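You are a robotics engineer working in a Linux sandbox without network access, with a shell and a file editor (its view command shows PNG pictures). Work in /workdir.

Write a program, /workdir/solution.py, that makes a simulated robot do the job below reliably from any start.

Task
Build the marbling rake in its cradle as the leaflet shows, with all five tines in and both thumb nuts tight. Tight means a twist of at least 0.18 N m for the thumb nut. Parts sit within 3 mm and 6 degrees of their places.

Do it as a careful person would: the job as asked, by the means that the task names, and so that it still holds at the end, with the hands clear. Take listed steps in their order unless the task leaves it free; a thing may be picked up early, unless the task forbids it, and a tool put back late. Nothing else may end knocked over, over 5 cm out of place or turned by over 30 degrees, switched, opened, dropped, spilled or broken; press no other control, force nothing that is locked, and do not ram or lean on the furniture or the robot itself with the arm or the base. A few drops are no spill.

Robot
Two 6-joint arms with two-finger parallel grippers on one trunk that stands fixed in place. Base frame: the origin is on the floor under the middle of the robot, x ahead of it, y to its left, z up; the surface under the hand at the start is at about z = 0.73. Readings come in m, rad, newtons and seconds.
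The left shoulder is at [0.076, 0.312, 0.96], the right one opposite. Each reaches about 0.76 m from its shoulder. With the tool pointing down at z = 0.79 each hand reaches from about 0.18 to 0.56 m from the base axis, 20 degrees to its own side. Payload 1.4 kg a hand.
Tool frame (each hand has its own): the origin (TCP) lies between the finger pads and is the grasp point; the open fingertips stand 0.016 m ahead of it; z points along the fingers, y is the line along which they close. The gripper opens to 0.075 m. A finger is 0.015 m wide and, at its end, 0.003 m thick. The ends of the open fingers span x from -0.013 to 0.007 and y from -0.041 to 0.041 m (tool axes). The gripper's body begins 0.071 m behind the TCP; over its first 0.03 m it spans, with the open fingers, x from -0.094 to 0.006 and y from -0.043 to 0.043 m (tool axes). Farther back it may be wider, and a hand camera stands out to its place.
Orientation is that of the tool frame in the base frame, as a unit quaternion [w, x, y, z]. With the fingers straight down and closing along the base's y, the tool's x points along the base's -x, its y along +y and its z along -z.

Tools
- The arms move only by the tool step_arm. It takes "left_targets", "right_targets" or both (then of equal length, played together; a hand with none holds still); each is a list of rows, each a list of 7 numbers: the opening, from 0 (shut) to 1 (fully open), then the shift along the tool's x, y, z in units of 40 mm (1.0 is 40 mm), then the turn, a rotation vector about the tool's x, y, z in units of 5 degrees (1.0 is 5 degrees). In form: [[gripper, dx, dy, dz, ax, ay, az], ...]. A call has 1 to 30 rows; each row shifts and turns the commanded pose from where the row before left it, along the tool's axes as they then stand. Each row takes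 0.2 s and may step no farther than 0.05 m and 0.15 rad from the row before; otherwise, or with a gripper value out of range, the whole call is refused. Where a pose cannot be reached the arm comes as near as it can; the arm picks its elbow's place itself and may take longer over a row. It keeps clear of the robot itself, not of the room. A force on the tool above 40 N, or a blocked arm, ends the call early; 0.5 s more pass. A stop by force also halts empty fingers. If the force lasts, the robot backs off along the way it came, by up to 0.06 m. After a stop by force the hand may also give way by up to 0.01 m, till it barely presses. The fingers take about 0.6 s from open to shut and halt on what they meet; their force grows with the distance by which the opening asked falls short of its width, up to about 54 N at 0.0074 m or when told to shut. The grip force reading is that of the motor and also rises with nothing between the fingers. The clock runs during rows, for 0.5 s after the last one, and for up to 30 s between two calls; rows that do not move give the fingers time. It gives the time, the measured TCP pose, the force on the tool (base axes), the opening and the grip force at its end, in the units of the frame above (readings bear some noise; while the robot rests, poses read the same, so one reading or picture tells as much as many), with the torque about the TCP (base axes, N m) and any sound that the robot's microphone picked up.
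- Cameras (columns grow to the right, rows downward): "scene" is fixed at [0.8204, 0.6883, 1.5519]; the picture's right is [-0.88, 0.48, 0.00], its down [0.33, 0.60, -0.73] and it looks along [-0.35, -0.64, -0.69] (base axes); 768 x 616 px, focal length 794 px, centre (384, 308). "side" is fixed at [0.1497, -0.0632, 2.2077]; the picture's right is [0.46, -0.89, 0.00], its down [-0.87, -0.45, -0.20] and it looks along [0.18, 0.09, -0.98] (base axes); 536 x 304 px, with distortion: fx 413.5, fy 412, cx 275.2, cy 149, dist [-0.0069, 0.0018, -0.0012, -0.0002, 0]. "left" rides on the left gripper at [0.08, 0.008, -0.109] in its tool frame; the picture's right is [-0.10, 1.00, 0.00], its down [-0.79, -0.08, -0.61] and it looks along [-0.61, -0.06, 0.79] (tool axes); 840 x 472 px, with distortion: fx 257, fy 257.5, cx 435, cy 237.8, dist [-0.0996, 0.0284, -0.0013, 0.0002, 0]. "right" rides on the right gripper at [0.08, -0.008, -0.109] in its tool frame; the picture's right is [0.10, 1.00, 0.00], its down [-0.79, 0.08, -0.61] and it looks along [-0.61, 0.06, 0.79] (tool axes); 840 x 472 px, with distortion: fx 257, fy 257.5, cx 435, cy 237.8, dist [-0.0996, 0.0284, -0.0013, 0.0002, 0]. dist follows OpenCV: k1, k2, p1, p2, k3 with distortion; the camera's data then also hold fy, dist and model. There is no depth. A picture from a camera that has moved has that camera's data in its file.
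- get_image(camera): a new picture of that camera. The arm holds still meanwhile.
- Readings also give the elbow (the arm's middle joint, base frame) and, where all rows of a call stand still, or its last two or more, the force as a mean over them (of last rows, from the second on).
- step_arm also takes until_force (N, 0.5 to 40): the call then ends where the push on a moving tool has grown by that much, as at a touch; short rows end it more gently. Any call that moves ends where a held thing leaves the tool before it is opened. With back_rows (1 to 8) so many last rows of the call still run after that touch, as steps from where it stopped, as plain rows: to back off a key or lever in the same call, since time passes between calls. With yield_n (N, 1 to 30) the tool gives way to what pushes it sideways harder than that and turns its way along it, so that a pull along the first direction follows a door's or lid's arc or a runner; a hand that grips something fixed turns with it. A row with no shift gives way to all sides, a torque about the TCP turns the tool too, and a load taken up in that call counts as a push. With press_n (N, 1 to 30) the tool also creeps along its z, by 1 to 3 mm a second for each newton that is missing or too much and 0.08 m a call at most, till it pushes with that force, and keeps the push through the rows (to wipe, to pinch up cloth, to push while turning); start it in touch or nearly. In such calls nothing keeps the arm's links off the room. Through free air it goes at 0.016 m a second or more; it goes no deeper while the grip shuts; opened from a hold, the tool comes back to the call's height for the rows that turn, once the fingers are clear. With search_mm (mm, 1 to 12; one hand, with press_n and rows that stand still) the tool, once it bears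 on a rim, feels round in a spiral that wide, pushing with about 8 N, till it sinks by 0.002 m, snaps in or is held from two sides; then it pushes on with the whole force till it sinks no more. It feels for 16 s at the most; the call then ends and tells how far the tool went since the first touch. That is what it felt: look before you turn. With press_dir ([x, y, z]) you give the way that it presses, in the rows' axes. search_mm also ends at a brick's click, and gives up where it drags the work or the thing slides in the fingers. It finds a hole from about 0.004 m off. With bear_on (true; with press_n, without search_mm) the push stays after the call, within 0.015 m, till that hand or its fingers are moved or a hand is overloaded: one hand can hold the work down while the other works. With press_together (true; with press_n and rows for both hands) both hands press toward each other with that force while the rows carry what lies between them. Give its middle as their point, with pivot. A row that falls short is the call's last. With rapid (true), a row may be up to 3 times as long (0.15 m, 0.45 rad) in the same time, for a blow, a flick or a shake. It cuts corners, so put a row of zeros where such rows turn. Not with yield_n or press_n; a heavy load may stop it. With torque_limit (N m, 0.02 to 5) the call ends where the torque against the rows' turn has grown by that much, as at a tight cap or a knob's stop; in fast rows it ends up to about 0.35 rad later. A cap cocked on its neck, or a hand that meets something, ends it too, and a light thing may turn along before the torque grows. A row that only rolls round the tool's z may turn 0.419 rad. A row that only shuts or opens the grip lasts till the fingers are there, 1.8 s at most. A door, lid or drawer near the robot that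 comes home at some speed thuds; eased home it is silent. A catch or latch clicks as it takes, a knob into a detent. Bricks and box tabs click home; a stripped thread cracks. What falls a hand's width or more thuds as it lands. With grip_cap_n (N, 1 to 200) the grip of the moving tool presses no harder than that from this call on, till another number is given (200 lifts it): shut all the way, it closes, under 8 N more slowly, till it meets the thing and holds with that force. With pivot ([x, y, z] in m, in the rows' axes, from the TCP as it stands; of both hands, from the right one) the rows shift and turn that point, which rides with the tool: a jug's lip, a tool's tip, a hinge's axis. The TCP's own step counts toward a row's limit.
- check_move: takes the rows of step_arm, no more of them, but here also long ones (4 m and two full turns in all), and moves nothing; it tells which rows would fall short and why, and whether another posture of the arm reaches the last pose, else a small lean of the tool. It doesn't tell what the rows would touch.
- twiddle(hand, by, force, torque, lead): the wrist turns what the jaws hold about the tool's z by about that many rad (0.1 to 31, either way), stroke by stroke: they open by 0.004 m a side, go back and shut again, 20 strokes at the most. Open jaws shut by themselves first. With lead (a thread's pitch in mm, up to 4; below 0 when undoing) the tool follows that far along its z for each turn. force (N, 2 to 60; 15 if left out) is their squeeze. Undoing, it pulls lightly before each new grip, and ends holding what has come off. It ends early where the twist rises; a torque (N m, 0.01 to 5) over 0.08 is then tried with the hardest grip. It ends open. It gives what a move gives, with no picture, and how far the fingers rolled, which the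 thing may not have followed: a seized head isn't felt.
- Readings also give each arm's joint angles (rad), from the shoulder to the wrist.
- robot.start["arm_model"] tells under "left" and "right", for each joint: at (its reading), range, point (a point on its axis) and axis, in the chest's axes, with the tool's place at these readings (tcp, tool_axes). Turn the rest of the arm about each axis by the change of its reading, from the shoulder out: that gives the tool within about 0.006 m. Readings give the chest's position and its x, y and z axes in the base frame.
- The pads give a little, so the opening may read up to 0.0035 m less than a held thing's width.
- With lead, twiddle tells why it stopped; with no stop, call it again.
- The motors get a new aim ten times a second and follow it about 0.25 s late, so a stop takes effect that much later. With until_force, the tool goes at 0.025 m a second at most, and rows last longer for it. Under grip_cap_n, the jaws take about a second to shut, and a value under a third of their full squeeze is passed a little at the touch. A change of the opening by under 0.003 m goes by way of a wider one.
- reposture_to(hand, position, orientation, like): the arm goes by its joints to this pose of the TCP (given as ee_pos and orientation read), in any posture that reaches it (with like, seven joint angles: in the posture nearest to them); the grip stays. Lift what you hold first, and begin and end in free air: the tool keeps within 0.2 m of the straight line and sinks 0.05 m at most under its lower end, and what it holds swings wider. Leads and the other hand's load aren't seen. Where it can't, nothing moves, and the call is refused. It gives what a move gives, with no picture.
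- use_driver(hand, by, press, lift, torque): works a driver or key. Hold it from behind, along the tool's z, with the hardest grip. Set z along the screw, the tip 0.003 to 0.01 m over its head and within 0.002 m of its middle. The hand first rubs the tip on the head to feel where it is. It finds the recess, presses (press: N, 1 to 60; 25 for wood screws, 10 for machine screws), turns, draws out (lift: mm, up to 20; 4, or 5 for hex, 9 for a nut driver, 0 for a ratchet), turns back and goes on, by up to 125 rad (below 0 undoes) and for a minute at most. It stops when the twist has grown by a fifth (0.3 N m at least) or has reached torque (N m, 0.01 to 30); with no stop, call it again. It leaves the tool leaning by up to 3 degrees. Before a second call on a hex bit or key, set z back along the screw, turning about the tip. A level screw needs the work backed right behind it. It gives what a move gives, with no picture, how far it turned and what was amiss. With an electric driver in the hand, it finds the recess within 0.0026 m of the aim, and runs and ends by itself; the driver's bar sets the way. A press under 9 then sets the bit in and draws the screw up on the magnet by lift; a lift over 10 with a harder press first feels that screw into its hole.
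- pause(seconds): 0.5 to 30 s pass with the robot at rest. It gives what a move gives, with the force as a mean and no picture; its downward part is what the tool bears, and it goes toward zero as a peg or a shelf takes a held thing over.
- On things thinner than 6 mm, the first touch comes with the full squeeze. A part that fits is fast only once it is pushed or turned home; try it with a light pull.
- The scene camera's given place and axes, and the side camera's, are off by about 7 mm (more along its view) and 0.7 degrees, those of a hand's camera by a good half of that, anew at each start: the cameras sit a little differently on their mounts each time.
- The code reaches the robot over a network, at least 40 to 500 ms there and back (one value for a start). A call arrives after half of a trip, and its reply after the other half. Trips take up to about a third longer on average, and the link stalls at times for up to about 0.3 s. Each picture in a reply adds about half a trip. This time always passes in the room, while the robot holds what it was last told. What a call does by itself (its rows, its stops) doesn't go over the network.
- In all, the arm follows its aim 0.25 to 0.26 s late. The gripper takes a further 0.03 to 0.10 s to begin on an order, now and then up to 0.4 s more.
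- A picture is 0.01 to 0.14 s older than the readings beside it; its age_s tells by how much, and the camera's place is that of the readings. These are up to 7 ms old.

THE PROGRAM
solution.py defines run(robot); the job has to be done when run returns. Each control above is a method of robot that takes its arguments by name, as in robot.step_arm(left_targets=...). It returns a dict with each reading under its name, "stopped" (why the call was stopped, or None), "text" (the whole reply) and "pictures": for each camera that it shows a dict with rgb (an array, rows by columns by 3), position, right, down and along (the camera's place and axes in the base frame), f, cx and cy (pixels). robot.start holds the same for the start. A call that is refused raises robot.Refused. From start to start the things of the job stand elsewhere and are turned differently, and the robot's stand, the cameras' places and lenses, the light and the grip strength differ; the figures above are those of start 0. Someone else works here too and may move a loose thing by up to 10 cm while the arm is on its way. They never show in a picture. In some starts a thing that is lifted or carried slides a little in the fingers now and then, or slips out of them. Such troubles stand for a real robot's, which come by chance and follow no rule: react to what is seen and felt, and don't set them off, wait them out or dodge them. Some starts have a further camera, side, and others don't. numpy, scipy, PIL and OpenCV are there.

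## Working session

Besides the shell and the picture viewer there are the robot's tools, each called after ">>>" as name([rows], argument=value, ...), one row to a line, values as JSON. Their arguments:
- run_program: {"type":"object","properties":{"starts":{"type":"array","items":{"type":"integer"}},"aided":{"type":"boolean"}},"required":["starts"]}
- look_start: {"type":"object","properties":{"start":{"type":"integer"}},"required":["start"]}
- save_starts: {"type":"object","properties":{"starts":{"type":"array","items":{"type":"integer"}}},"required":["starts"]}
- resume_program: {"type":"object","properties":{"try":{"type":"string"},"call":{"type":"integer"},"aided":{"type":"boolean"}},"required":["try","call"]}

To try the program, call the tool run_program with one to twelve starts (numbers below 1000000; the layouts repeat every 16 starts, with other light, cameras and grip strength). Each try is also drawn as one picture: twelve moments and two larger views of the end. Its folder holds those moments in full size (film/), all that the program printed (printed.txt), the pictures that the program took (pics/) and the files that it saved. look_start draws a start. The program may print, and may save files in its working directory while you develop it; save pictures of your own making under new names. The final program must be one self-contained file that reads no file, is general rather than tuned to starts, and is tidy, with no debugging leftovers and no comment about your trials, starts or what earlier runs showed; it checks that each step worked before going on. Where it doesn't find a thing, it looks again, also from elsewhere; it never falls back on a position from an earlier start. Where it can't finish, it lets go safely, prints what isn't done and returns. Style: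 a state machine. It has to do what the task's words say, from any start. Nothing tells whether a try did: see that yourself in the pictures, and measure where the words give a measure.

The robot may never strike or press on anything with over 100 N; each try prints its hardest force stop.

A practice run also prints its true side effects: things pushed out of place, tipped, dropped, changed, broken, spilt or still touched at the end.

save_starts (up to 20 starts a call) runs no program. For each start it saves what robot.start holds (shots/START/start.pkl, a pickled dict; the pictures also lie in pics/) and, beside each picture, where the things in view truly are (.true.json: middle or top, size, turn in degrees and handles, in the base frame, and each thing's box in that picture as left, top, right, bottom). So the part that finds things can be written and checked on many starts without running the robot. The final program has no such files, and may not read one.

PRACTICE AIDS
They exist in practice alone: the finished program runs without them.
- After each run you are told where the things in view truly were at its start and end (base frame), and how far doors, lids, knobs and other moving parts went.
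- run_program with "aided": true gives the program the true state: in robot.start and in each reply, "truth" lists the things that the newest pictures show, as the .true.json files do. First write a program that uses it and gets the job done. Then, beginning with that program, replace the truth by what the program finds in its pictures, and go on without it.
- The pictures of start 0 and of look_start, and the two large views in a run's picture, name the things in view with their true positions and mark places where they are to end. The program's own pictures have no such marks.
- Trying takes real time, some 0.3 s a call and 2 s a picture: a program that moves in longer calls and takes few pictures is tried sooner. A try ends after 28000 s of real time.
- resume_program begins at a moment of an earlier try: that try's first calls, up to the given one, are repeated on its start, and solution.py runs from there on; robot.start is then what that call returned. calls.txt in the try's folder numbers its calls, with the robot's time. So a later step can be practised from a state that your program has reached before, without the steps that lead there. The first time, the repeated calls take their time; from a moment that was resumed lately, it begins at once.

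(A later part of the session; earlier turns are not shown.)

```bash
cd /workdir && ls && cat src/a_geometry.py
```

```text
an1.py
an2.py
an3.py
an3.txt
an4.py
an5.py
an6.py
an7.py
an8.py
core.py
crop.py
dump.py
exp
kin.py
mont.py
pics
runs
shots
solution.py
src
start0
t1.py
v
views.pkl
views5.pkl
vis0.py
zoom.py
"""Builds the marbling rake in its cradle: round tines, flat tines, handle bar, thumb nuts.

All places are given in the jig's frame: the origin lies on the floor under the middle of the
rake head, y runs along the rake head, x away from the robot and z up.  The hand cameras find
their own pose against a model of the jig, which also calibrates the soft arms as they work.
"""
import itertools

import cv2
import numpy as np
from scipy.spatial import ConvexHull
from scipy.spatial.transform import Rotation

MM = 0.001
DEG = np.pi / 180
UP = np.array([0.0, 0.0, 1.0])


# ---------------------------------------------------------------- poses

def turn(vector):
    return Rotation.from_rotvec(vector).as_matrix()


def turn_vector(matrix):
    return Rotation.from_matrix(matrix).as_rotvec()


def pose_of(position=(0, 0, 0), axes=None):
    pose = np.eye(4)
    pose[:3, 3] = position
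    if axes is not None:
        u, _, v = np.linalg.svd(axes)
        pose[:3, :3] = u @ v
    return pose


def flat_pose(x, y, z, yaw=0.0):
    return pose_of((x, y, z), turn(UP * yaw))


def inverse(pose):
    result = np.eye(4)
    result[:3, :3] = pose[:3, :3].T
    result[:3, 3] = -pose[:3, 3] @ pose[:3, :3]
    return result


def carry(pose, points):
    return np.asarray(points) @ pose[:3, :3].T + pose[:3, 3]


def displaced(pose, twist, centre=None):
    """The pose turned by twist[3:] about the centre and shifted by twist[:3]."""
    centre = pose[:3, 3] if centre is None else np.asarray(centre)
    spin = turn(twist[3:])
    result = np.eye(4)
    result[:3, :3] = spin @ pose[:3, :3]
    result[:3, 3] = centre + spin @ (pose[:3, 3] - centre) + twist[:3]
    return result


def shifted(pose, shift):
    return displaced(pose, np.r_[shift, 0, 0, 0])


def twist_between(start, end, point=(0, 0, 0)):
    """Shift of a point that rides with the pose, and the turn, from one pose to another."""
    return np.r_[carry(end, point) - carry(start, point), turn_vector(end[:3, :3] @ start[:3, :3].T)]


def spread(shift, angle):
    """A covariance of twists from standard deviations."""
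    return np.diag(np.r_[np.broadcast_to(shift, 3), np.broadcast_to(angle, 3)] ** 2)


def tilt_of(pose):
    return float(np.arccos(np.clip(pose[2, 2], -1, 1)))


def yaw_of(pose):
    return float(np.arctan2(pose[1, 0] - pose[0, 1], pose[0, 0] + pose[1, 1]))


def wrapped(angle, period=2 * np.pi):
    return (angle + period / 2) % period - period / 2


def tool_axes(yaw, lean):
    """Fingers down and closing level, leaning away from the camera toward the direction yaw."""
    return turn(UP * yaw) @ turn([0, -lean, 0]) @ np.diag([-1.0, 1.0, -1.0])


# ---------------------------------------------------------------- shapes

def box(xs, ys, zs):
    return np.array(list(itertools.product(xs, ys, zs)), float)


def ring(x, y, z, radius, count=24):
    angles = np.arange(count) * 2 * np.pi / count
    return np.c_[x + radius * np.cos(angles), y + radius * np.sin(angles), np.full(count, z)]


def rod(x, y, *levels, count=24):
    """An upright body of revolution from (z, radius) pairs."""
    return np.vstack([ring(x, y, z, radius, count) for z, radius in levels])


def along(start, end, spacing):
    count = max(1, int(np.linalg.norm(end - start) / spacing))
    return start + ((np.arange(count) + 0.5) / count)[:, None] * (end - start)


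class Shape:
    """A union of convex pieces, with outlines (marks) drawn on its faces."""

    def __init__(self, pieces, marks=(), spacing=2 * MM):
        self.pieces = pieces
        planes, samples = [], []
        for vertices in pieces:
            hull = ConvexHull(vertices)
            planes.append(np.unique(hull.equations.round(7), axis=0))
            for face, neighbours in enumerate(hull.neighbors):
                for k, other in enumerate(neighbours):
                    normals = hull.equations[[face, other], :3]
                    if other > face and normals[0] @ normals[1] < 0.9999:
                        start, end = vertices[np.delete(hull.simplices[face], k)]
                        samples.append(self._edge(start, end, normals, spacing))
        for outline in marks:
            for start, end in zip(outline, np.roll(outline, 1, axis=0)):
                samples.append(self._edge(start, end, np.zeros((2, 3)), spacing))
        self.planes = np.vstack(planes)
        self.first = np.cumsum([0] + [len(p) for p in planes[:-1]])
        self.points, self.tangents, self.side_a, self.side_b = np.split(np.vstack(samples), 4, axis=1)
        self.sharp = (self.side_a * self.side_b).sum(1) < 0.6
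        corners = np.vstack(pieces + [self.points])
        self.skin = corners[np.unique((corners / (4 * MM)).round(), axis=0, return_index=True)[1]]

    @staticmethod
    def _edge(start, end, normals, spacing):
        points = along(start, end, spacing)
        rest = np.r_[(end - start) / np.linalg.norm(end - start), normals.ravel()]
        return np.c_[points, np.tile(rest, (len(points), 1))]

    def distance(self, points):
        """A lower bound of each point's distance from the shape; below zero inside it."""
        heights = points @ self.planes[:, :3].T + self.planes[:, 3]
        return np.maximum.reduceat(heights, self.first, axis=-1).min(-1)

    def hides(self, points, eye, margin):
        """Which points the shape, grown by the margin, hides from the eye."""
        here = points @ self.planes[:, :3].T + self.planes[:, 3] - margin
        there = self.planes[:, :3] @ eye + self.planes[:, 3] - margin
        crossing = here / (here - there + 1e-12)
        enter = np.maximum.reduceat(np.where(there <= here, crossing, 0), self.first, axis=1)
        leave = np.minimum.reduceat(np.where(there > here, crossing, 1), self.first, axis=1)
        return (np.maximum(enter, 0) < np.minimum(leave, 1)).any(1)

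    def outline(self, eye):
        """Indices of the edge samples that make a line in a picture taken from the eye."""
        sight = eye - self.points
        facing_a, facing_b = (sight * self.side_a).sum(1), (sight * self.side_b).sum(1)
        return np.flatnonzero(np.where(self.sharp, np.maximum(facing_a, facing_b) >= 0, facing_a * facing_b < 0))


# ---------------------------------------------------------------- the jig and the parts

TABLE_Z, BOARD_Z, POST_Z, RAKE_Z, STUD_Z = 0.730, 0.741, 0.793, 0.795, 0.830
BOARD_X, BOARD_Y = (-0.090, 0.160), (-0.280, 0.280)
STUD_YS = (0.078, -0.078)
SEAT_YS = {"round": (0.052, 0.0, -0.052), "flat": (0.026, -0.026)}
POSTS = (("round", -0.035, 0.220), ("round", -0.035, 0.165), ("round", -0.035, -0.220),
         ("flat", 0.025, 0.195), ("flat", -0.035, -0.165))
HEAD_HEIGHT, TINE_LENGTH = 0.014, 0.050
BAR_THICKNESS, HANDLE_HEIGHT = 0.012, 0.048
NUT_RADIUS, NUT_HEIGHT = 0.0142, 0.017


def jig_shape():
    pieces = [box(BOARD_X, BOARD_Y, (TABLE_Z, BOARD_Z)), box((-0.016, 0.016), (-0.096, 0.096), (0.779, RAKE_Z))]
    pieces += [box((-0.027, 0.027), (s * 0.068, s * 0.1078), (BOARD_Z, 0.7909)) for s in (1, -1)]
    pieces += [box((x - 0.013, x + 0.013), (y - 0.013, y + 0.013), (BOARD_Z, POST_Z)) for _, x, y in POSTS]
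    pieces += [rod(0, y, (RAKE_Z, 0.003), (STUD_Z, 0.003), count=16) for y in STUD_YS]
    marks = [ring(0, y, RAKE_Z, 0.00255, 12) for y in SEAT_YS["round"]]
    marks += [box((-0.0018, 0.0018), (y - 0.0063, y + 0.0063), (RAKE_Z,))[[0, 1, 3, 2]] for y in SEAT_YS["flat"]]
    return Shape(pieces, marks, 3 * MM)


JIG = jig_shape()

# A tine's origin lies under its head; that of the handle bar and of a nut in its bottom face.
SHAPES = {
    "round": Shape([rod(0, 0, (0, 0.007), (HEAD_HEIGHT, 0.007)),
                    rod(0, 0, (0, 0.002), (-0.046, 0.002), (-TINE_LENGTH, 0.0005), count=16)], spacing=1.5 * MM),
    "flat": Shape([box((-0.006, 0.006), (-0.008, 0.008), (0, HEAD_HEIGHT)),
                   np.vstack([box((-0.0015, 0.0015), (-0.006, 0.006), (0, -0.046)),
                              box((-0.0015, 0.0015), (-0.003, 0.003), (-TINE_LENGTH,))])], spacing=1.5 * MM),
    "handle": Shape([box((-0.014, 0.014), (-0.096, 0.096), (0, BAR_THICKNESS)),
                     np.vstack([box((-0.008, 0.008), (-0.027, 0.027), (BAR_THICKNESS,)),
                                box((-0.008, 0.008), (-0.032, 0.032), (0.042,)),
                                box((-0.008, 0.008), (-0.027, 0.027), (HANDLE_HEIGHT,))])],
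                    [ring(0, y, BAR_THICKNESS, 0.004, 12) for y in STUD_YS]),
    "nut": Shape([rod(0, 0, (0, NUT_RADIUS), (NUT_HEIGHT, NUT_RADIUS), count=36)],
                 [ring(0, 0, z, 0.003, 12) for z in (0, NUT_HEIGHT)]),
}

# ---------------------------------------------------------------- the hand, in the tool's frame

FULL_OPENING = 0.075
FINGERTIP = np.array([0.006, 0.0, 0.016])
FINGERTIP_THICKNESS = 0.0034
FINGER_SECTIONS = ((0.016, -0.004, FINGERTIP_THICKNESS), (-0.004, -0.020, 0.0085), (-0.038, -0.048, 0.022),
                   (-0.058, -0.088, 0.026), (-0.072, -0.090, 0.026))


def finger_shape(side):
    sections = [box((back, FINGERTIP[0]), (0, side * thickness), (z,)) for z, back, thickness in FINGER_SECTIONS]
    return Shape([np.vstack(pair) for pair in zip(sections, sections[1:])], spacing=4 * MM)


FINGERS = {side: finger_shape(side) for side in (1, -1)}
PALM = Shape([box((-0.094, 0.006), (-0.043, 0.043), (-0.101, -0.066)),
              rod(-0.044, 0, (-0.101, 0.031), (-0.240, 0.031), count=12)], spacing=8 * MM)
CAMERA_HOUSING = Shape([box((-0.015, 0.080), (-0.012, 0.012), (-0.122, -0.109)),
                        box((0.072, 0.102), (-0.021, 0.021), (-0.132, -0.103))], spacing=6 * MM)


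def hand_bodies(tool, opening):
    """(shape, pose) of the fingers and the palm."""
    return [(FINGERS[s], tool @ pose_of((0, s * opening / 2, 0))) for s in (1, -1)] + [(PALM, tool)]
```

```bash
cd /workdir && cat src/b_vision.py
```

```text
# ---------------------------------------------------------------- pictures

class View:
    """A picture with its lens and the camera's pose."""

    def __init__(self, picture):
        self.rgb = np.asarray(picture["rgb"])
        self.size = np.array(self.rgb.shape[1::-1])
        self.pose = pose_of(picture["position"], np.array([picture["right"], picture["down"], picture["along"]]).T)
        self.focal = np.array([picture["f"], picture.get("fy", picture["f"])], float)
        self.centre = np.array([picture["cx"], picture["cy"]]) - 0.5
        self.lens = np.array(picture.get("dist", np.zeros(5)), float)
        self.tone = cv2.GaussianBlur(np.sqrt(self.rgb.astype(np.float32) / 255), (0, 0), 0.7)
        self.blockers = []
        self._directions = None
        steps = np.linalg.norm(self.tone[::3, 1::3][:, :-1] - self.tone[::3, 2::3][:, :len(self.tone[0, 1::3]) - 1], axis=2)
        self.faint = float(np.clip(3.5 * np.median(steps), 0.008, 0.03))

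    @property
    def eye(self):
        return self.pose[:3, 3]

    def project(self, points):
        local = (points - self.eye) @ self.pose[:3, :3]
        depth = np.maximum(local[..., 2], 1e-3)
        x, y = np.clip(local[..., 0] / depth, -3, 3), np.clip(local[..., 1] / depth, -3, 3)
        k1, k2, p1, p2, k3 = self.lens
        r2 = x * x + y * y
        gain = 1 + r2 * (k1 + r2 * (k2 + r2 * k3))
        return np.stack([x * gain + 2 * p1 * x * y + p2 * (r2 + 2 * x * x),
                         y * gain + p1 * (r2 + 2 * y * y) + 2 * p2 * x * y], -1) * self.focal + self.centre

    def rays(self, pixels):
        matrix = np.array([[self.focal[0], 0, self.centre[0]], [0, self.focal[1], self.centre[1]], [0, 0, 1]])
        flat = cv2.undistortPointsIter(np.array(pixels, float).reshape(-1, 1, 2), matrix, self.lens, None, None,
                                       (cv2.TERM_CRITERIA_COUNT, 40, 0)).reshape(-1, 2)
        rays = np.c_[flat, np.ones(len(flat))] @ self.pose[:3, :3].T
        return rays / np.linalg.norm(rays, axis=1, keepdims=True)

    def frames(self, points, border=4):
        pixels = self.project(points)
        ahead = (points - self.eye) @ self.pose[:3, 2] > 0.02
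        return ahead & (pixels > border).all(-1) & (pixels < self.size - 1 - border).all(-1)

    def unhidden(self, points, bodies, margin=0.5 * MM):
        free = np.ones(len(points), bool)
        for shape, pose in bodies:
            back = inverse(pose)
            free[free] = ~shape.hides(carry(back, points[free]), carry(back, self.eye), margin)
        return free

    def normals(self, points, tangents):
        step = self.project(points + 1e-4 * tangents) - self.project(points)
        step /= np.linalg.norm(step, axis=1, keepdims=True) + 1e-12
        return np.c_[-step[:, 1], step[:, 0]]

    def edge_samples(self, shape, pose, others=(), border=4):
        """Points and tangents of a shape's edges that this picture should show, a few pixels apart."""
        eye = carry(inverse(pose), self.eye)
        chosen = shape.outline(eye)
        chosen = chosen[self.frames(carry(pose, shape.points[chosen]), border)]
        points, tangents = carry(pose, shape.points[chosen]), shape.tangents[chosen] @ pose[:3, :3].T
        slope = np.arctan2(*self.normals(points, tangents).T) % np.pi
        cells = np.c_[self.project(points) // 4, slope // 0.8]
        order = np.argsort(np.linalg.norm(points - self.eye, axis=1))
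        seen = order[~shape.hides(shape.points[chosen[order]], eye, -0.1 * MM)]
        seen = seen[np.unique(cells[seen], axis=0, return_index=True)[1]]
        seen = seen[self.unhidden(points[seen], others, 0.0)]
        seen = seen[self.unhidden(points[seen], self.blockers, 1.2 * MM)]
        return points[seen], tangents[seen]

    def edges_near(self, pixels, normals, reach):
        """For each pixel the offsets along its normal of the three strongest edges, and their weights."""
        offsets = np.arange(-reach - 1, reach + 1.01, 0.5)
        across = normals[:, ::-1] * [1, -1]
        profile = 0
        for aside in (-1.2, 0, 1.2):
            spots = (pixels[:, None] + aside * across[:, None] + offsets[:, None] * normals[:, None]).astype(np.float32)
            profile = profile + cv2.remap(self.tone, spots, None, cv2.INTER_CUBIC, borderMode=cv2.BORDER_REPLICATE) / 3
        contrast = np.linalg.norm(profile[:, 2:] - profile[:, :-2], axis=2)
        slope = np.linalg.norm(profile[:, 2:] ** 2 - profile[:, :-2] ** 2, axis=2)
        before, here, after = slope[:, :-2], slope[:, 1:-1], slope[:, 2:]
        strength = np.where((here >= before) & (here > after), contrast[:, 1:-1], 0)
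        places = offsets[2:-2] + 0.25 * np.clip((before - after) / np.minimum(before - 2 * here + after, -1e-9), -1, 1)
        best = np.argsort(-strength, axis=1)[:, :3]
        strength = np.take_along_axis(strength, best, 1)
        return np.take_along_axis(places, best, 1), np.clip((strength / self.faint - 0.5) / 1.5, 0, 1)

    def directions(self, blur):
        """The edges' directions as doubled angles, blurred."""
        if self._directions is None:
            smooth = cv2.GaussianBlur(self.tone, (0, 0), 0.8)
            gx, gy = (cv2.Sobel(smooth, cv2.CV_32F, *order) / 8 for order in ((1, 0), (0, 1)))
            xx, yy, xy = (gx * gx).sum(2), (gy * gy).sum(2), (gx * gy).sum(2)
            self._directions = np.dstack([xx - yy, 2 * xy]) / (xx + yy + self.faint ** 2)[..., None]
        return cv2.GaussianBlur(self._directions, (0, 0), blur)


def look_up(image, pixels):
    """The image's values at pixels of the shape (rows, columns, 2); zero outside it."""
    pixels = pixels.astype(np.float32)
    return np.concatenate([cv2.remap(image, pixels[k:k + 30000], None, cv2.INTER_LINEAR)
                           for k in range(0, len(pixels), 30000)])


def twisted(points, twists, centre):
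    """The points under each of several twists."""
    return (points - centre) @ turn(twists[:, 3:]).transpose(0, 2, 1) + centre + twists[:, None, :3]


class Fit:
    """Aligns a shape's edges with those in some pictures, by a twist about a centre."""

    PIXEL_NOISE = 1.0

    def __init__(self, shape, pose, views, prior, centre=None, others=()):
        self.shape, self.start, self.views, self.prior, self.others = shape, pose, views, prior, others
        self.centre = pose[:3, 3].copy() if centre is None else np.array(centre)
        self.twist = np.zeros(6)
        self.information = np.zeros((6, 6))
        self.support, self.count = 0.0, 0

    @property
    def pose(self):
        return displaced(self.start, self.twist, self.centre)

    @property
    def covariance(self):
        return np.linalg.inv(self.information + np.linalg.inv(self.prior))

    def _samples(self, border):
        """Per picture: the visible edge points, carried back to the starting pose, and their normals."""
        pose = self.pose
        back = self.start @ inverse(pose)
        for view in self.views:
            points, tangents = view.edge_samples(self.shape, pose, self.others, border)
            if len(points) > 3:
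                yield view, carry(back, points), view.normals(points, tangents)

    def search(self, blurs=(8, 6, 4, 4, 3, 3, 2, 1.5), tries=900, seed=0):
        """A rough search through the prior's range, by drawing twists and keeping the best."""
        random = np.random.RandomState(seed)
        samples = []
        for view, points, normals in self._samples(-20):
            few = random.permutation(len(points))[:200]
            x, y = normals[few].T
            samples.append((view, points[few], np.c_[x * x - y * y, 2 * x * y]))
        if not samples:
            return self
        mean, covariance, stiffness = self.twist, self.prior, np.linalg.inv(self.prior)
        for blur in blurs:
            twists = random.multivariate_normal(mean, covariance, tries)
            score = sum((look_up(view.directions(blur), view.project(twisted(points, twists, self.centre))) * way)
                        .sum(2).mean(1) for view, points, way in samples) / len(samples)
            score -= 0.002 * (twists @ stiffness * twists).sum(1)
            best = twists[np.argsort(-score)[:tries // 22]]
            mean, covariance = best.mean(0), 1.5 * np.cov(best.T) + 0.03 * covariance
        self.twist = mean
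        return self

    def refine(self, reach=4.0):
        """Robust least squares on the distances between the shape's edges and the pictures'."""
        stiffness = np.linalg.inv(self.prior)
        nudges = np.vstack([np.zeros(6), 1e-5 * np.eye(6)])
        for reach, widths in ((reach, np.linspace(reach / 2, 1.0, 5)), (2.0, (0.7, 0.5, 0.5))):
            found = []
            for view, points, normals in self._samples(4):
                pixels = view.project(twisted(points, self.twist[None], self.centre)[0])
                offsets, weights = view.edges_near(pixels, normals, reach)
                found.append((view, points, normals, (pixels * normals).sum(1)[:, None] + offsets, weights))
            if not found:
                self.information, self.support, self.count = np.zeros((6, 6)), 0.0, 0
                return self
            for width in widths:
                self.information, pull, hits = np.zeros((6, 6)), np.zeros(6), []
                for view, points, normals, places, weights in found:
                    reached = (view.project(twisted(points, self.twist + nudges, self.centre)) * normals).sum(2)
                    slopes = (reached[1:] - reached[0]).T / 1e-5
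                    misses = reached[0][:, None] - places
                    shares = weights / (1 + (misses / width) ** 2) ** 2
                    pick = shares.argmax(1)[:, None]
                    miss, share, weight = (np.take_along_axis(a, pick, 1)[:, 0] for a in (misses, shares, weights))
                    share = np.sqrt(share * weight) / self.PIXEL_NOISE ** 2
                    self.information += slopes.T @ (slopes * share[:, None])
                    pull += slopes.T @ (share * miss)
                    hits.append(np.minimum(2 * weight, 1) * (abs(miss) < 0.8))
                self.twist = self.twist - np.linalg.solve(self.information + stiffness, pull + stiffness @ self.twist)
        hits = np.concatenate(hits)
        self.support, self.count = float(hits.mean()), len(hits)
        return self

    def solve(self, good, searches=3, blurs=(8, 6, 4, 4, 3, 3, 2, 1.5)):
        """Refines from the starting pose, and searches more widely while the edges do not bear it out."""
        self.refine()
        best = (self.support, self.count, self.twist, self.information)
        for seed in range(searches):
            if best[0] >= good:
                break
            self.twist = np.zeros(6)
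            self.search(blurs, seed=seed).refine()
            if self.support > best[0]:
                best = (self.support, self.count, self.twist, self.information)
        self.support, self.count, self.twist, self.information = best
        return self


def find_jig(view):
    """The jig's pose in the frame of a picture's camera data, sought all over the table, or None."""
    middle = np.array([0.0, 0.0, 0.77])
    spots = np.array(list(itertools.product(np.arange(0.36, 0.72, 0.008), np.arange(-0.32, 0.32, 0.008))))
    directions, candidates = view.directions(3.5), []
    for yaw in np.arange(-24, 25, 4) * DEG:
        pose = flat_pose(0.53, 0, 0, yaw)
        points, tangents = view.edge_samples(JIG, pose, border=-200)
        few = np.random.RandomState(0).permutation(len(points))[:220]
        x, y = view.normals(points[few], tangents[few]).T
        moved = points[few] + np.c_[spots - pose[:2, 3], np.zeros(len(spots))][:, None]
        scores = (look_up(directions, view.project(moved)) * np.c_[x * x - y * y, 2 * x * y]).sum(2).mean(1)
        candidates += [(scores[k], flat_pose(*spots[k], 0, yaw)) for k in np.argsort(-scores)[:2]]
    for _, pose in sorted(candidates, key=lambda c: -c[0])[:4]:
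        fit = Fit(JIG, pose, [view], spread(0.012, (0.015, 0.015, 0.04)), carry(pose, middle)).solve(0.7, 2)
        if fit.support > 0.5 and fit.count > 250:
            return fit.pose
    return None


def fingertip_pixel(view, expected):
    """Where a dark fingertip ends against a brighter background near the expected pixel, or None."""
    zoom, (left, top) = 8, expected.round().astype(int) - 22
    patch = view.rgb[top:top + 44, left:left + 44].astype(np.float32).mean(2)
    patch = cv2.resize(patch, None, fx=zoom, fy=zoom, interpolation=cv2.INTER_CUBIC)
    dark, bright = np.percentile(patch, 3), np.median(patch[:len(patch) // 2])
    _, labels, stats, _ = cv2.connectedComponentsWithStats((patch < (dark + bright) / 2).astype(np.uint8))
    if bright < 1.6 * dark or len(stats) < 2:
        return None
    rows, columns = np.nonzero(labels == 1 + stats[1:, cv2.CC_STAT_AREA].argmax())
    tip, lower = (columns[rows == rows.min() + int(depth * zoom)] for depth in (1.5, 7))
    if rows.min() < zoom or not 2 * zoom < len(tip) < 7 * zoom or not 5 * zoom < len(lower) < 13 * zoom:
        return None
    return (np.array([tip.mean(), rows.min() - 0.5]) + 0.5) / zoom - 0.5 + [left, top]
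```

```bash
cd /workdir && cat src/c_arm.py
```

```text
# ---------------------------------------------------------------- the arms

class Chain:
    """An arm's nominal kinematics, in the base frame."""

    MOVING = [0, 1, 3, 4, 5, 6]

    def __init__(self, model, chest):
        self.rest = np.array(model["at"])[self.MOVING]
        self.low, self.high = np.array(model["range"])[self.MOVING].T
        self.points = carry(chest, np.array(model["point"])[self.MOVING])
        axes = np.array(model["axis"])[self.MOVING] @ chest[:3, :3].T
        self.axes = axes / np.linalg.norm(axes, axis=1, keepdims=True)
        self.crosses = np.array([np.cross(np.eye(3), axis) for axis in self.axes])
        self.tool = chest @ pose_of(model["tcp"], np.array(model["tool_axes"]).T)

    def forward(self, joints):
        """The tool's pose, and the joints' points and axes."""
        angles = (joints - self.rest)[:, None, None]
        spins = np.eye(3) + np.sin(angles) * self.crosses + (1 - np.cos(angles)) * (self.crosses @ self.crosses)
        steps = np.tile(np.eye(4), (6, 1, 1))
        steps[:, :3, :3] = spins
        steps[:, :3, 3] = self.points - np.einsum("kij,kj->ki", spins, self.points)
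        links = np.array(list(itertools.accumulate(steps, np.matmul)))
        points = np.einsum("kij,kj->ki", links[:, :3, :3], self.points) + links[:, :3, 3]
        return links[-1] @ self.tool, points, np.einsum("kij,kj->ki", links[:, :3, :3], self.axes)

    def jacobian(self, joints, point=(0, 0, 0)):
        tool, points, axes = self.forward(joints)
        return tool, np.vstack([np.cross(axes, carry(tool, point) - points).T, axes.T])

    def solve(self, target, joints):
        """Joint angles for the target near the given ones, or None."""
        scale = np.array([1, 1, 1, 0.2, 0.2, 0.2])
        last = np.inf
        for count in range(40):
            tool, slopes = self.jacobian(joints)
            miss = twist_between(tool, target) * scale
            size = np.linalg.norm(miss)
            if size < 2e-5:
                return joints
            if count > 6 and size > 0.97 * last:
                break
            last, slopes = size, slopes * scale[:, None]
            step = np.linalg.solve(slopes.T @ slopes + 2e-5 * np.eye(6), slopes.T @ miss)
            joints = np.clip(joints + step * min(1, 0.4 / abs(step).max()), self.low, self.high)
        return None


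class Calibration:
    """A Kalman filter for where the tool and its camera truly are, given the motors' angles."""

    OFFSETS, SAG, PLAY, BASE, FLANGE, MOUNT = (slice(0, 6), slice(6, 8), slice(8, 14), slice(14, 20),
                                               slice(20, 23), slice(23, 26))
    PLAY_SIZE = np.array([2.0, 2.0, 2.0, 3.0, 3.0, 4.0]) * 1e-3

    def __init__(self, chain, jig_in_base, mount):
        self.chain, self.base, self.mount = chain, inverse(jig_in_base), mount
        self.state = np.zeros(26)
        self.covariance = np.diag(np.r_[0.012, 0.02, 0.02, 0.04, 0.04, 0.06, 0.02, 0.02, self.PLAY_SIZE,
                                        0.015, 0.015, 0.006, 0.008, 0.012, 0.015, [0.003] * 3, [0.006] * 3] ** 2)
        self.last_joints = None

    def _parts(self, joints, state):
        _, points, _ = self.chain.forward(joints)
        overhang = np.linalg.norm(points[3, :2] - points[1:3, :2], axis=1) / 0.25 - (1.6, 0.9)
        offsets = state[self.OFFSETS] + state[self.PLAY]
        offsets[1:3] += state[self.SAG] * overhang
        base = self.base @ displaced(np.eye(4), state[self.BASE], self.chain.points[0])
        return offsets, base, pose_of(state[self.FLANGE])

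    def tool(self, joints, state=None):
        offsets, base, flange = self._parts(joints, self.state if state is None else state)
        return base @ self.chain.forward(joints + offsets)[0] @ flange

    def camera_in_tool(self, state=None):
        return displaced(self.mount, np.r_[0, 0, 0, (self.state if state is None else state)[self.MOUNT]], FINGERTIP)

    def camera(self, joints, state=None):
        return self.tool(joints, state) @ self.camera_in_tool(state)

    def jacobian(self, joints, point):
        offsets, base, flange = self._parts(joints, self.state)
        slopes = self.chain.jacobian(joints + offsets, carry(flange, point))[1]
        return np.kron(np.eye(2), base[:3, :3]) @ slopes

    def joints_for(self, tool, near):
        """Motor angles that truly bring the tool to the pose, or None."""
        for _ in range(2):
            offsets, base, flange = self._parts(near, self.state)
            found = self.chain.solve(inverse(base) @ tool @ inverse(flange), near + offsets)
            if found is None:
                return None
            near = found - offsets
        return near

    def _slopes(self, joints, state):
        camera = self.camera(joints, state)
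        return camera, np.array([twist_between(camera, self.camera(joints, state + 1e-5 * unit)) / 1e-5
                                 for unit in np.eye(len(state))]).T

    def predict(self, joints):
        """The camera's expected pose and the covariance of its twist."""
        if self.last_joints is not None:
            kept = np.ones(len(self.state))
            kept[self.PLAY] = 0.85 * np.exp(-abs(joints - self.last_joints).max() / 0.4)
            self.state *= kept
            self.covariance *= np.outer(kept, kept)
            self.covariance[self.PLAY, self.PLAY] += np.diag((1 - kept[self.PLAY] ** 2) * self.PLAY_SIZE ** 2)
        self.last_joints = joints
        camera, slopes = self._slopes(joints, self.state)
        return camera, slopes @ self.covariance @ slopes.T + spread(0.3 * MM, 0.001)

    def update(self, joints, camera, information):
        """Takes in a camera pose that was measured with this information matrix."""
        noise = np.linalg.inv(information + spread(1.0, 1.0)) + spread(0.05 * MM, 2e-4)
        state = self.state
        for _ in range(3):
            expected, slopes = self._slopes(joints, state)
            gain = self.covariance @ slopes.T @ np.linalg.inv(slopes @ self.covariance @ slopes.T + noise)
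            state = self.state + gain @ (twist_between(expected, camera) + slopes @ (state - self.state))
        rest = np.eye(len(state)) - gain @ slopes
        self.state, self.covariance = state, rest @ self.covariance @ rest.T + gain @ noise @ gain.T


class Setback(Exception):
    """A step did not work out; the state machine decides how to go on."""


class Interrupted(Setback):
    """The robot ended a move early."""


class Arm:
    """Moves one hand to true poses, allowing for the friction in its soft joints, and takes its pictures."""

    LAG = np.array([5.5, 16.0, 10.5, 7.0, 6.0, 6.5]) * 1e-3

    def __init__(self, robot, side, jig_in_base):
        self.robot, self.side, self.sign = robot, side, 1 if side == "left" else -1
        start = robot.start
        self.chain = Chain(start["arm_model"][side], pose_of(start["chest position"], np.array(start["chest axes"]).T))
        self.take(start)
        self.command = self.chain.forward(self.joints)[0]
        self.aim = self.joints.copy()
        mount = inverse(self.command) @ View(start["pictures"][side]).pose
        self.calibration = Calibration(self.chain, jig_in_base, mount)
        self.lag = {1: self.LAG.copy(), -1: self.LAG.copy()}
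        self.grip = 1.0
        self.held = None

    def take(self, reply):
        self.reply = reply
        joints = np.array(reply[self.side + "_joint angles"])[Chain.MOVING]
        tool, slopes = self.chain.jacobian(joints)
        slopes = slopes[:3]
        miss = np.array(reply[self.side + "_ee_pos"]) - tool[:3, 3]
        self.joints = joints + slopes.T @ np.linalg.solve(slopes @ slopes.T + 0.03 * np.eye(3), miss)
        self.opening = float(reply[self.side + "_width"])

    @property
    def tool(self):
        return self.calibration.tool(self.joints)

    def joints_for(self, tool, near=None):
        return self.calibration.joints_for(tool, self.joints if near is None else near)

    def lead(self, way):
        """By how much each aim has to lead its joint to keep it moving that way."""
        return np.where(way > 0, self.lag[1], 0) - np.where(way < 0, self.lag[-1], 0)

    def slack(self):
        """Aims at which the joints rest where they are, in the middle of their friction."""
        return self.joints + (self.lag[1] - self.lag[-1]) / 2

    def play(self, aims, grips=None):
        """Runs through joint aims, one row each unless a step is too long for that."""
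        rows, marks, pose = [], [], self.command
        for aim, grip in zip(aims, [self.grip] * len(aims) if grips is None else grips):
            start, target = pose, self.chain.forward(aim)[0]
            whole = twist_between(start, target)
            count = int(max(np.linalg.norm(whole[:3]) / 0.048, np.linalg.norm(whole[3:]) / 0.145)) + 1
            for k in range(1, count + 1):
                following = displaced(start, whole * k / count)
                step = inverse(pose) @ following
                rows.append([float(v) for v in (grip, *step[:3, 3] / 0.04, *turn_vector(step[:3, :3]) / (5 * DEG))])
                marks.append((following, aim, grip))
                pose = following
        for first in range(0, len(rows), 30):
            batch = rows[first:first + 30]
            self.take(self.robot.step_arm(**{self.side + "_targets": batch}))
            self.command, self.aim, self.grip = marks[first + len(batch) - 1]
            if self.reply["stopped"]:
                reason = self.reply["stopped"]
                self.relax()
                raise Interrupted(f"the {self.side} arm was stopped: {reason}")

    def relax(self):
        """Sets the commanded pose anew, to where the hand is."""
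        self.aim = self.slack()
        self.command = self.chain.forward(self.aim)[0]
        x, y, z, w = Rotation.from_matrix(self.command[:3, :3]).as_quat()
        self.take(self.robot.reposture_to(hand=self.side, position=self.command[:3, 3].tolist(),
                                          orientation=[float(v) for v in (w, x, y, z)],
                                          like=self.reply[self.side + "_joint angles"]))

    def learn_lag(self, before):
        moved = self.joints - before
        for way in (1, -1):
            seen = way * (self.aim - self.joints)
            fresh = (way * moved > 0.0015) & (abs(seen - self.lag[way]) < self.LAG)
            self.lag[way] += np.where(fresh, 0.3 * (seen - self.lag[way]), 0)

    def aims_along(self, path):
        """Joint aims that draw the joints along a path of joint angles."""
        aims, lead, last = [], self.aim - self.joints, self.joints
        for joints in path:
            change = joints - last
            lead = np.where(abs(change) > 0.0004, self.lead(change), lead)
            aims.append(joints + lead)
            last = np.where(abs(change) > 0.0004, joints, last)
        return aims

    def follow(self, path, free=True):
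        before = path[-2] if len(path) > 1 else self.joints
        self.play(self.aims_along(path))
        if free and abs(path[-1] - before).max() < 0.03:
            self.learn_lag(before)

    def line(self, target, step=0.025, point=(0, 0, 0), start=None, near=None):
        """Joint angles along a straight line of a point of the tool, easing out at the end."""
        start, near = self.tool if start is None else start, self.joints if near is None else near
        whole = twist_between(start, target, point)
        count = int(max(np.linalg.norm(whole[:3]), 0.22 * np.linalg.norm(whole[3:])) / step) + 1
        shares = list(np.arange(1, count + 1) / count)
        if count > 1:
            shares[-1:] = [1 - 0.45 / count, 1 - 0.12 / count, 1]
        path = []
        for share in shares:
            near = self.joints_for(displaced(start, whole * share, carry(start, point)), near)
            if near is None:
                raise Setback(f"the {self.side} arm cannot reach along a line")
            path.append(near)
        return path

    def glide(self, target, step=0.025, point=(0, 0, 0), free=True):
        self.follow(self.line(target, step, point), free)

    def swing(self, joints):
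        """Moves to the joint angles on a straight line between them."""
        distance = np.linalg.norm(self.calibration.tool(joints)[:3, 3] - self.tool[:3, 3])
        count = int(max(abs(joints - self.joints).max() / 0.11, distance / 0.035)) + 2
        shares = np.sin(np.arange(1, count + 1) / count * np.pi / 2) * 0.5 + np.arange(1, count + 1) / count * 0.5
        self.follow([self.joints + share * (joints - self.joints) for share in shares])

    def settle(self, target, point, tolerance, rounds=5):
        """Brings a point of the tool to its place, within a tolerance for each part of the twist.

        The large joints stick and slip, so the last millimetres are left to the wrist where it can make them.
        """
        for _ in range(rounds):
            miss = twist_between(self.tool, target, point) / tolerance
            if abs(miss).max() < 1:
                return True
            slopes = self.calibration.jacobian(self.joints, point) / tolerance[:, None]
            for free in ([3, 4, 5], [0, 3, 4, 5], [0, 1, 3, 4, 5], [0, 2, 3, 4, 5], [0, 1, 2, 3, 4, 5]):
                change = np.zeros(6)
                change[free] = np.linalg.lstsq(slopes[:, free], miss, rcond=None)[0]
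                if abs(miss - slopes @ change).max() < 0.7:
                    break
            self.nudge(np.where(abs(change) * abs(slopes).max(0) > 0.25, change, 0))
        return abs(twist_between(self.tool, target, point) / tolerance).max() < 1

    def nudge(self, change, free=True):
        before = self.joints
        aim = np.where(change != 0, self.joints + change + self.lead(change), self.slack())
        self.play([aim - 0.4 * change, aim])
        if free:
            self.learn_lag(np.where(change != 0, before, self.joints))

        self.play([self.aim] * 2, [float(np.clip(opening / FULL_OPENING, 0, 1))] * 2)

    def bodies(self):
        tool = self.tool
        held = [(self.held.shape, tool @ self.held.in_hand)] if self.held else []
        return hand_bodies(tool, self.opening) + held

    def measure_fingertips(self, view):
        """How far the fingertips are from where the camera's nominal mount puts them, or None."""
        pose, view.pose = view.pose, self.calibration.mount
        across = np.array([0, self.opening + FINGERTIP_THICKNESS, 0])
        pixels = [fingertip_pixel(view, view.project(FINGERTIP + s * across / 2)) for s in (-0.99, 0.99)]
        result = None
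        if all(pixel is not None for pixel in pixels):
            first, second = view.rays(pixels)
            depths = np.linalg.lstsq(np.c_[-first, second], across, rcond=None)[0]
            result = view.eye + (depths[0] * first + depths[1] * second) / 2 - FINGERTIP
        view.pose = pose
        return result if result is not None and np.linalg.norm(result) < 0.018 else None

    def look(self, others):
        """Takes a picture and places it against the jig; others are the (shape, pose) that may hide the jig."""
        view = View(self.robot.get_image(camera=self.side)["pictures"][self.side])
        view.pose, prior = self.calibration.predict(self.joints)
        view.blockers = self.bodies()
        rough = np.sqrt(prior[3:, 3:].trace()) > 0.03
        fit = Fit(JIG, np.eye(4), [view], 2 * prior, view.eye, others)
        fit.solve(0.8 if rough else 0.68, 5 if rough else 2, (10, 8, 6, 6, 4, 4, 3, 2, 1.5) if rough else (4, 3, 2, 1.5))
        view.support = fit.support
        view.placed = fit.support > 0.55 and fit.count > (300 if rough else 40)
        if view.placed:
            self.calibration.update(self.joints, inverse(fit.pose) @ view.pose, fit.information)
            view.pose = self.calibration.camera(self.joints)
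        view.blockers = hand_bodies(self.tool, self.opening)
        return view
```

View /workdir/start0/pics/000_scene.png

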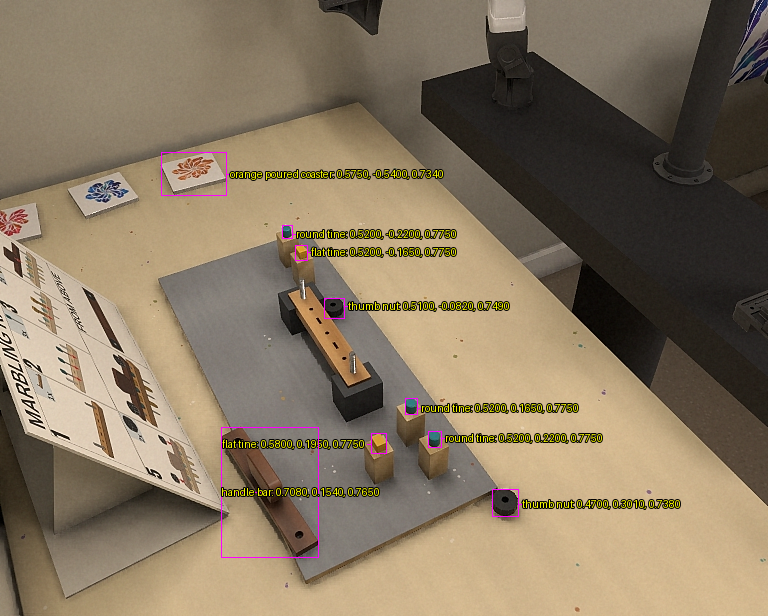

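```bash
cd /workdir && cat shots/0/pics/*scene*.true.json | head -80; ls shots/0/pics; cat t1.py; cat zoom.py; cat mont.py
```

```text
{"time_s": 0.0, "things": [{"name": "round tine", "centre": [0.52, 0.22, 0.775], "size": [0.014, 0.014, 0.064], "yaw": -90.0, "tilt": 0, "foot_top_z": [0.743, 0.807], "box": [428, 431, 441, 447]}, {"name": "round tine", "centre": [0.52, 0.165, 0.775], "size": [0.014, 0.014, 0.064], "yaw": -90.0, "tilt": 0, "foot_top_z": [0.743, 0.807], "box": [405, 398, 417, 414]}, {"name": "round tine", "centre": [0.52, -0.22, 0.775], "size": [0.014, 0.014, 0.064], "yaw": -90.0, "tilt": 0, "foot_top_z": [0.743, 0.807], "box": [282, 225, 292, 238]}, {"name": "flat tine", "centre": [0.58, 0.195, 0.775], "size": [0.016, 0.012, 0.064], "yaw": -90.0, "tilt": 0, "foot_top_z": [0.743, 0.807], "box": [371, 433, 386, 453]}, {"name": "flat tine", "centre": [0.52, -0.165, 0.775], "size": [0.016, 0.012, 0.064], "yaw": -90.0, "tilt": 0, "foot_top_z": [0.743, 0.807], "box": [295, 245, 307, 260]}, {"name": "handle bar", "centre": [0.708, 0.154, 0.765], "size": [0.192, 0.028, 0.048], "yaw": 96.0, "tilt": 0, "foot_top_z": [0.741, 0.789], "box": [221, 427, 318, 557]}, {"name": "thumb nut", "centre": [0.47, 0.301, 0.738], "size": [0.029, 0.029, 0.017], "yaw": 100.0, "tilt": 0, "foot_top_z": [0.73, 0.747], "box": [492, 489, 518, 516]}, {"name": "thumb nut", "centre": [0.51, -0.082, 0.749], "size": [0.029, 0.029, 0.017], "yaw": -36.0, "tilt": 0, "foot_top_z": [0.741, 0.758], "box": [324, 298, 344, 318]}, {"name": "orange poured coaster", "centre": [0.575, -0.54, 0.734], "size": [0.095, 0.095, 0.008], "yaw": -93.0, "tilt": 0, "foot_top_z": [0.73, 0.738], "box": [161, 152, 226, 195]}, {"name": "purple poured coaster", "centre": [0.565, 0.545, 0.734], "size": [0.095, 0.095, 0.008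], "yaw": -86.0, "tilt": 0, "foot_top_z": [0.73, 0.738]}]}000_left.json
000_left.png
000_left.true.json
000_right.json
000_right.png
000_right.true.json
000_scene.json
000_scene.png
000_scene.true.json
000_side.json
000_side.png
000_side.true.json
from core import *
import pickle,time,json
np.set_printoptions(suppress=True,linewidth=200,precision=2)
for i in range(16):
    s=pickle.load(open(f'shots/{i}/start.pkl','rb'))
    out=[]
    for cam in ('scene','side'):
        t=time.time();v=View(s['pictures'][cam]);p=find_jig(v)
        out.append((cam,None if p is None else (carry(p,[0,0,0.77])*1000,round(yaw_of(p)/DEG,1)),round(time.time()-t,1),round(v.faint,3)))
        if cam=='scene': P=p
    tips=[]
    for side in ('left','right'):
        a=Arm(type('R',(),{'start':s}),side,np.eye(4));r=a.measure_fingertips(View(s['pictures'][side]));tips.append(None if r is None else r*1000)
    print(i,str(out).replace('array',''),*tips)
import cv2, numpy as np
def zoom(rgb,x0,y0,x1,y1,sc,g=0.55,pts=(),tick=10,lines=()):
    i=(255*(rgb[y0:y1,x0:x1,::-1]/255.)**g).astype(np.uint8)
    i=cv2.resize(i,None,fx=sc,fy=sc,interpolation=cv2.INTER_CUBIC)
    f=lambda u:(int(round((u[0]-x0+.5)*sc-.5)),int(round((u[1]-y0+.5)*sc-.5)))
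    if tick:
        for x in range(-(-x0//tick)*tick,x1,tick):
            cv2.putText(i,str(x),(f((x,0))[0]-10,10),0,0.35,(255,0,0),1)
            for y in range(-(-y0//tick)*tick,y1,tick): cv2.circle(i,f((x,y)),1,(255,0,0),-1)
        for y in range(-(-y0//tick)*tick,y1,tick): cv2.putText(i,str(y),(0,f((0,y))[1]+4),0,0.35,(255,0,0),1)
    for u in pts:
        if np.abs(u).max()<5000: cv2.circle(i,f(u),1,(0,0,255),-1)
    for a,b in lines: cv2.line(i,f(a),f(b),(0,255,0),1)
    return i
import sys, cv2, numpy as np
def mont(files, out, cols, scale=1.0):
    ims=[cv2.imread(f) if isinstance(f,str) else f for f in files]
    h=max(i.shape[0] for i in ims); w=max(i.shape[1] for i in ims)
    rows=(len(ims)+cols-1)//cols
    M=np.zeros((rows*h,cols*w,3),np.uint8)
    for k,i in enumerate(ims):
        M[k//cols*h:k//cols*h+i.shape[0],k%cols*w:k%cols*w+i.shape[1]]=i
    if scale!=1: M=cv2.resize(M,None,fx=scale,fy=scale,interpolation=cv2.INTER_AREA if scale<1 else cv2.INTER_CUBIC)
    cv2.imwrite(out,M)
if __name__=='__main__':
    mont(sys.argv[4:],sys.argv[1],int(sys.argv[2]),float(sys.argv[3]))
```

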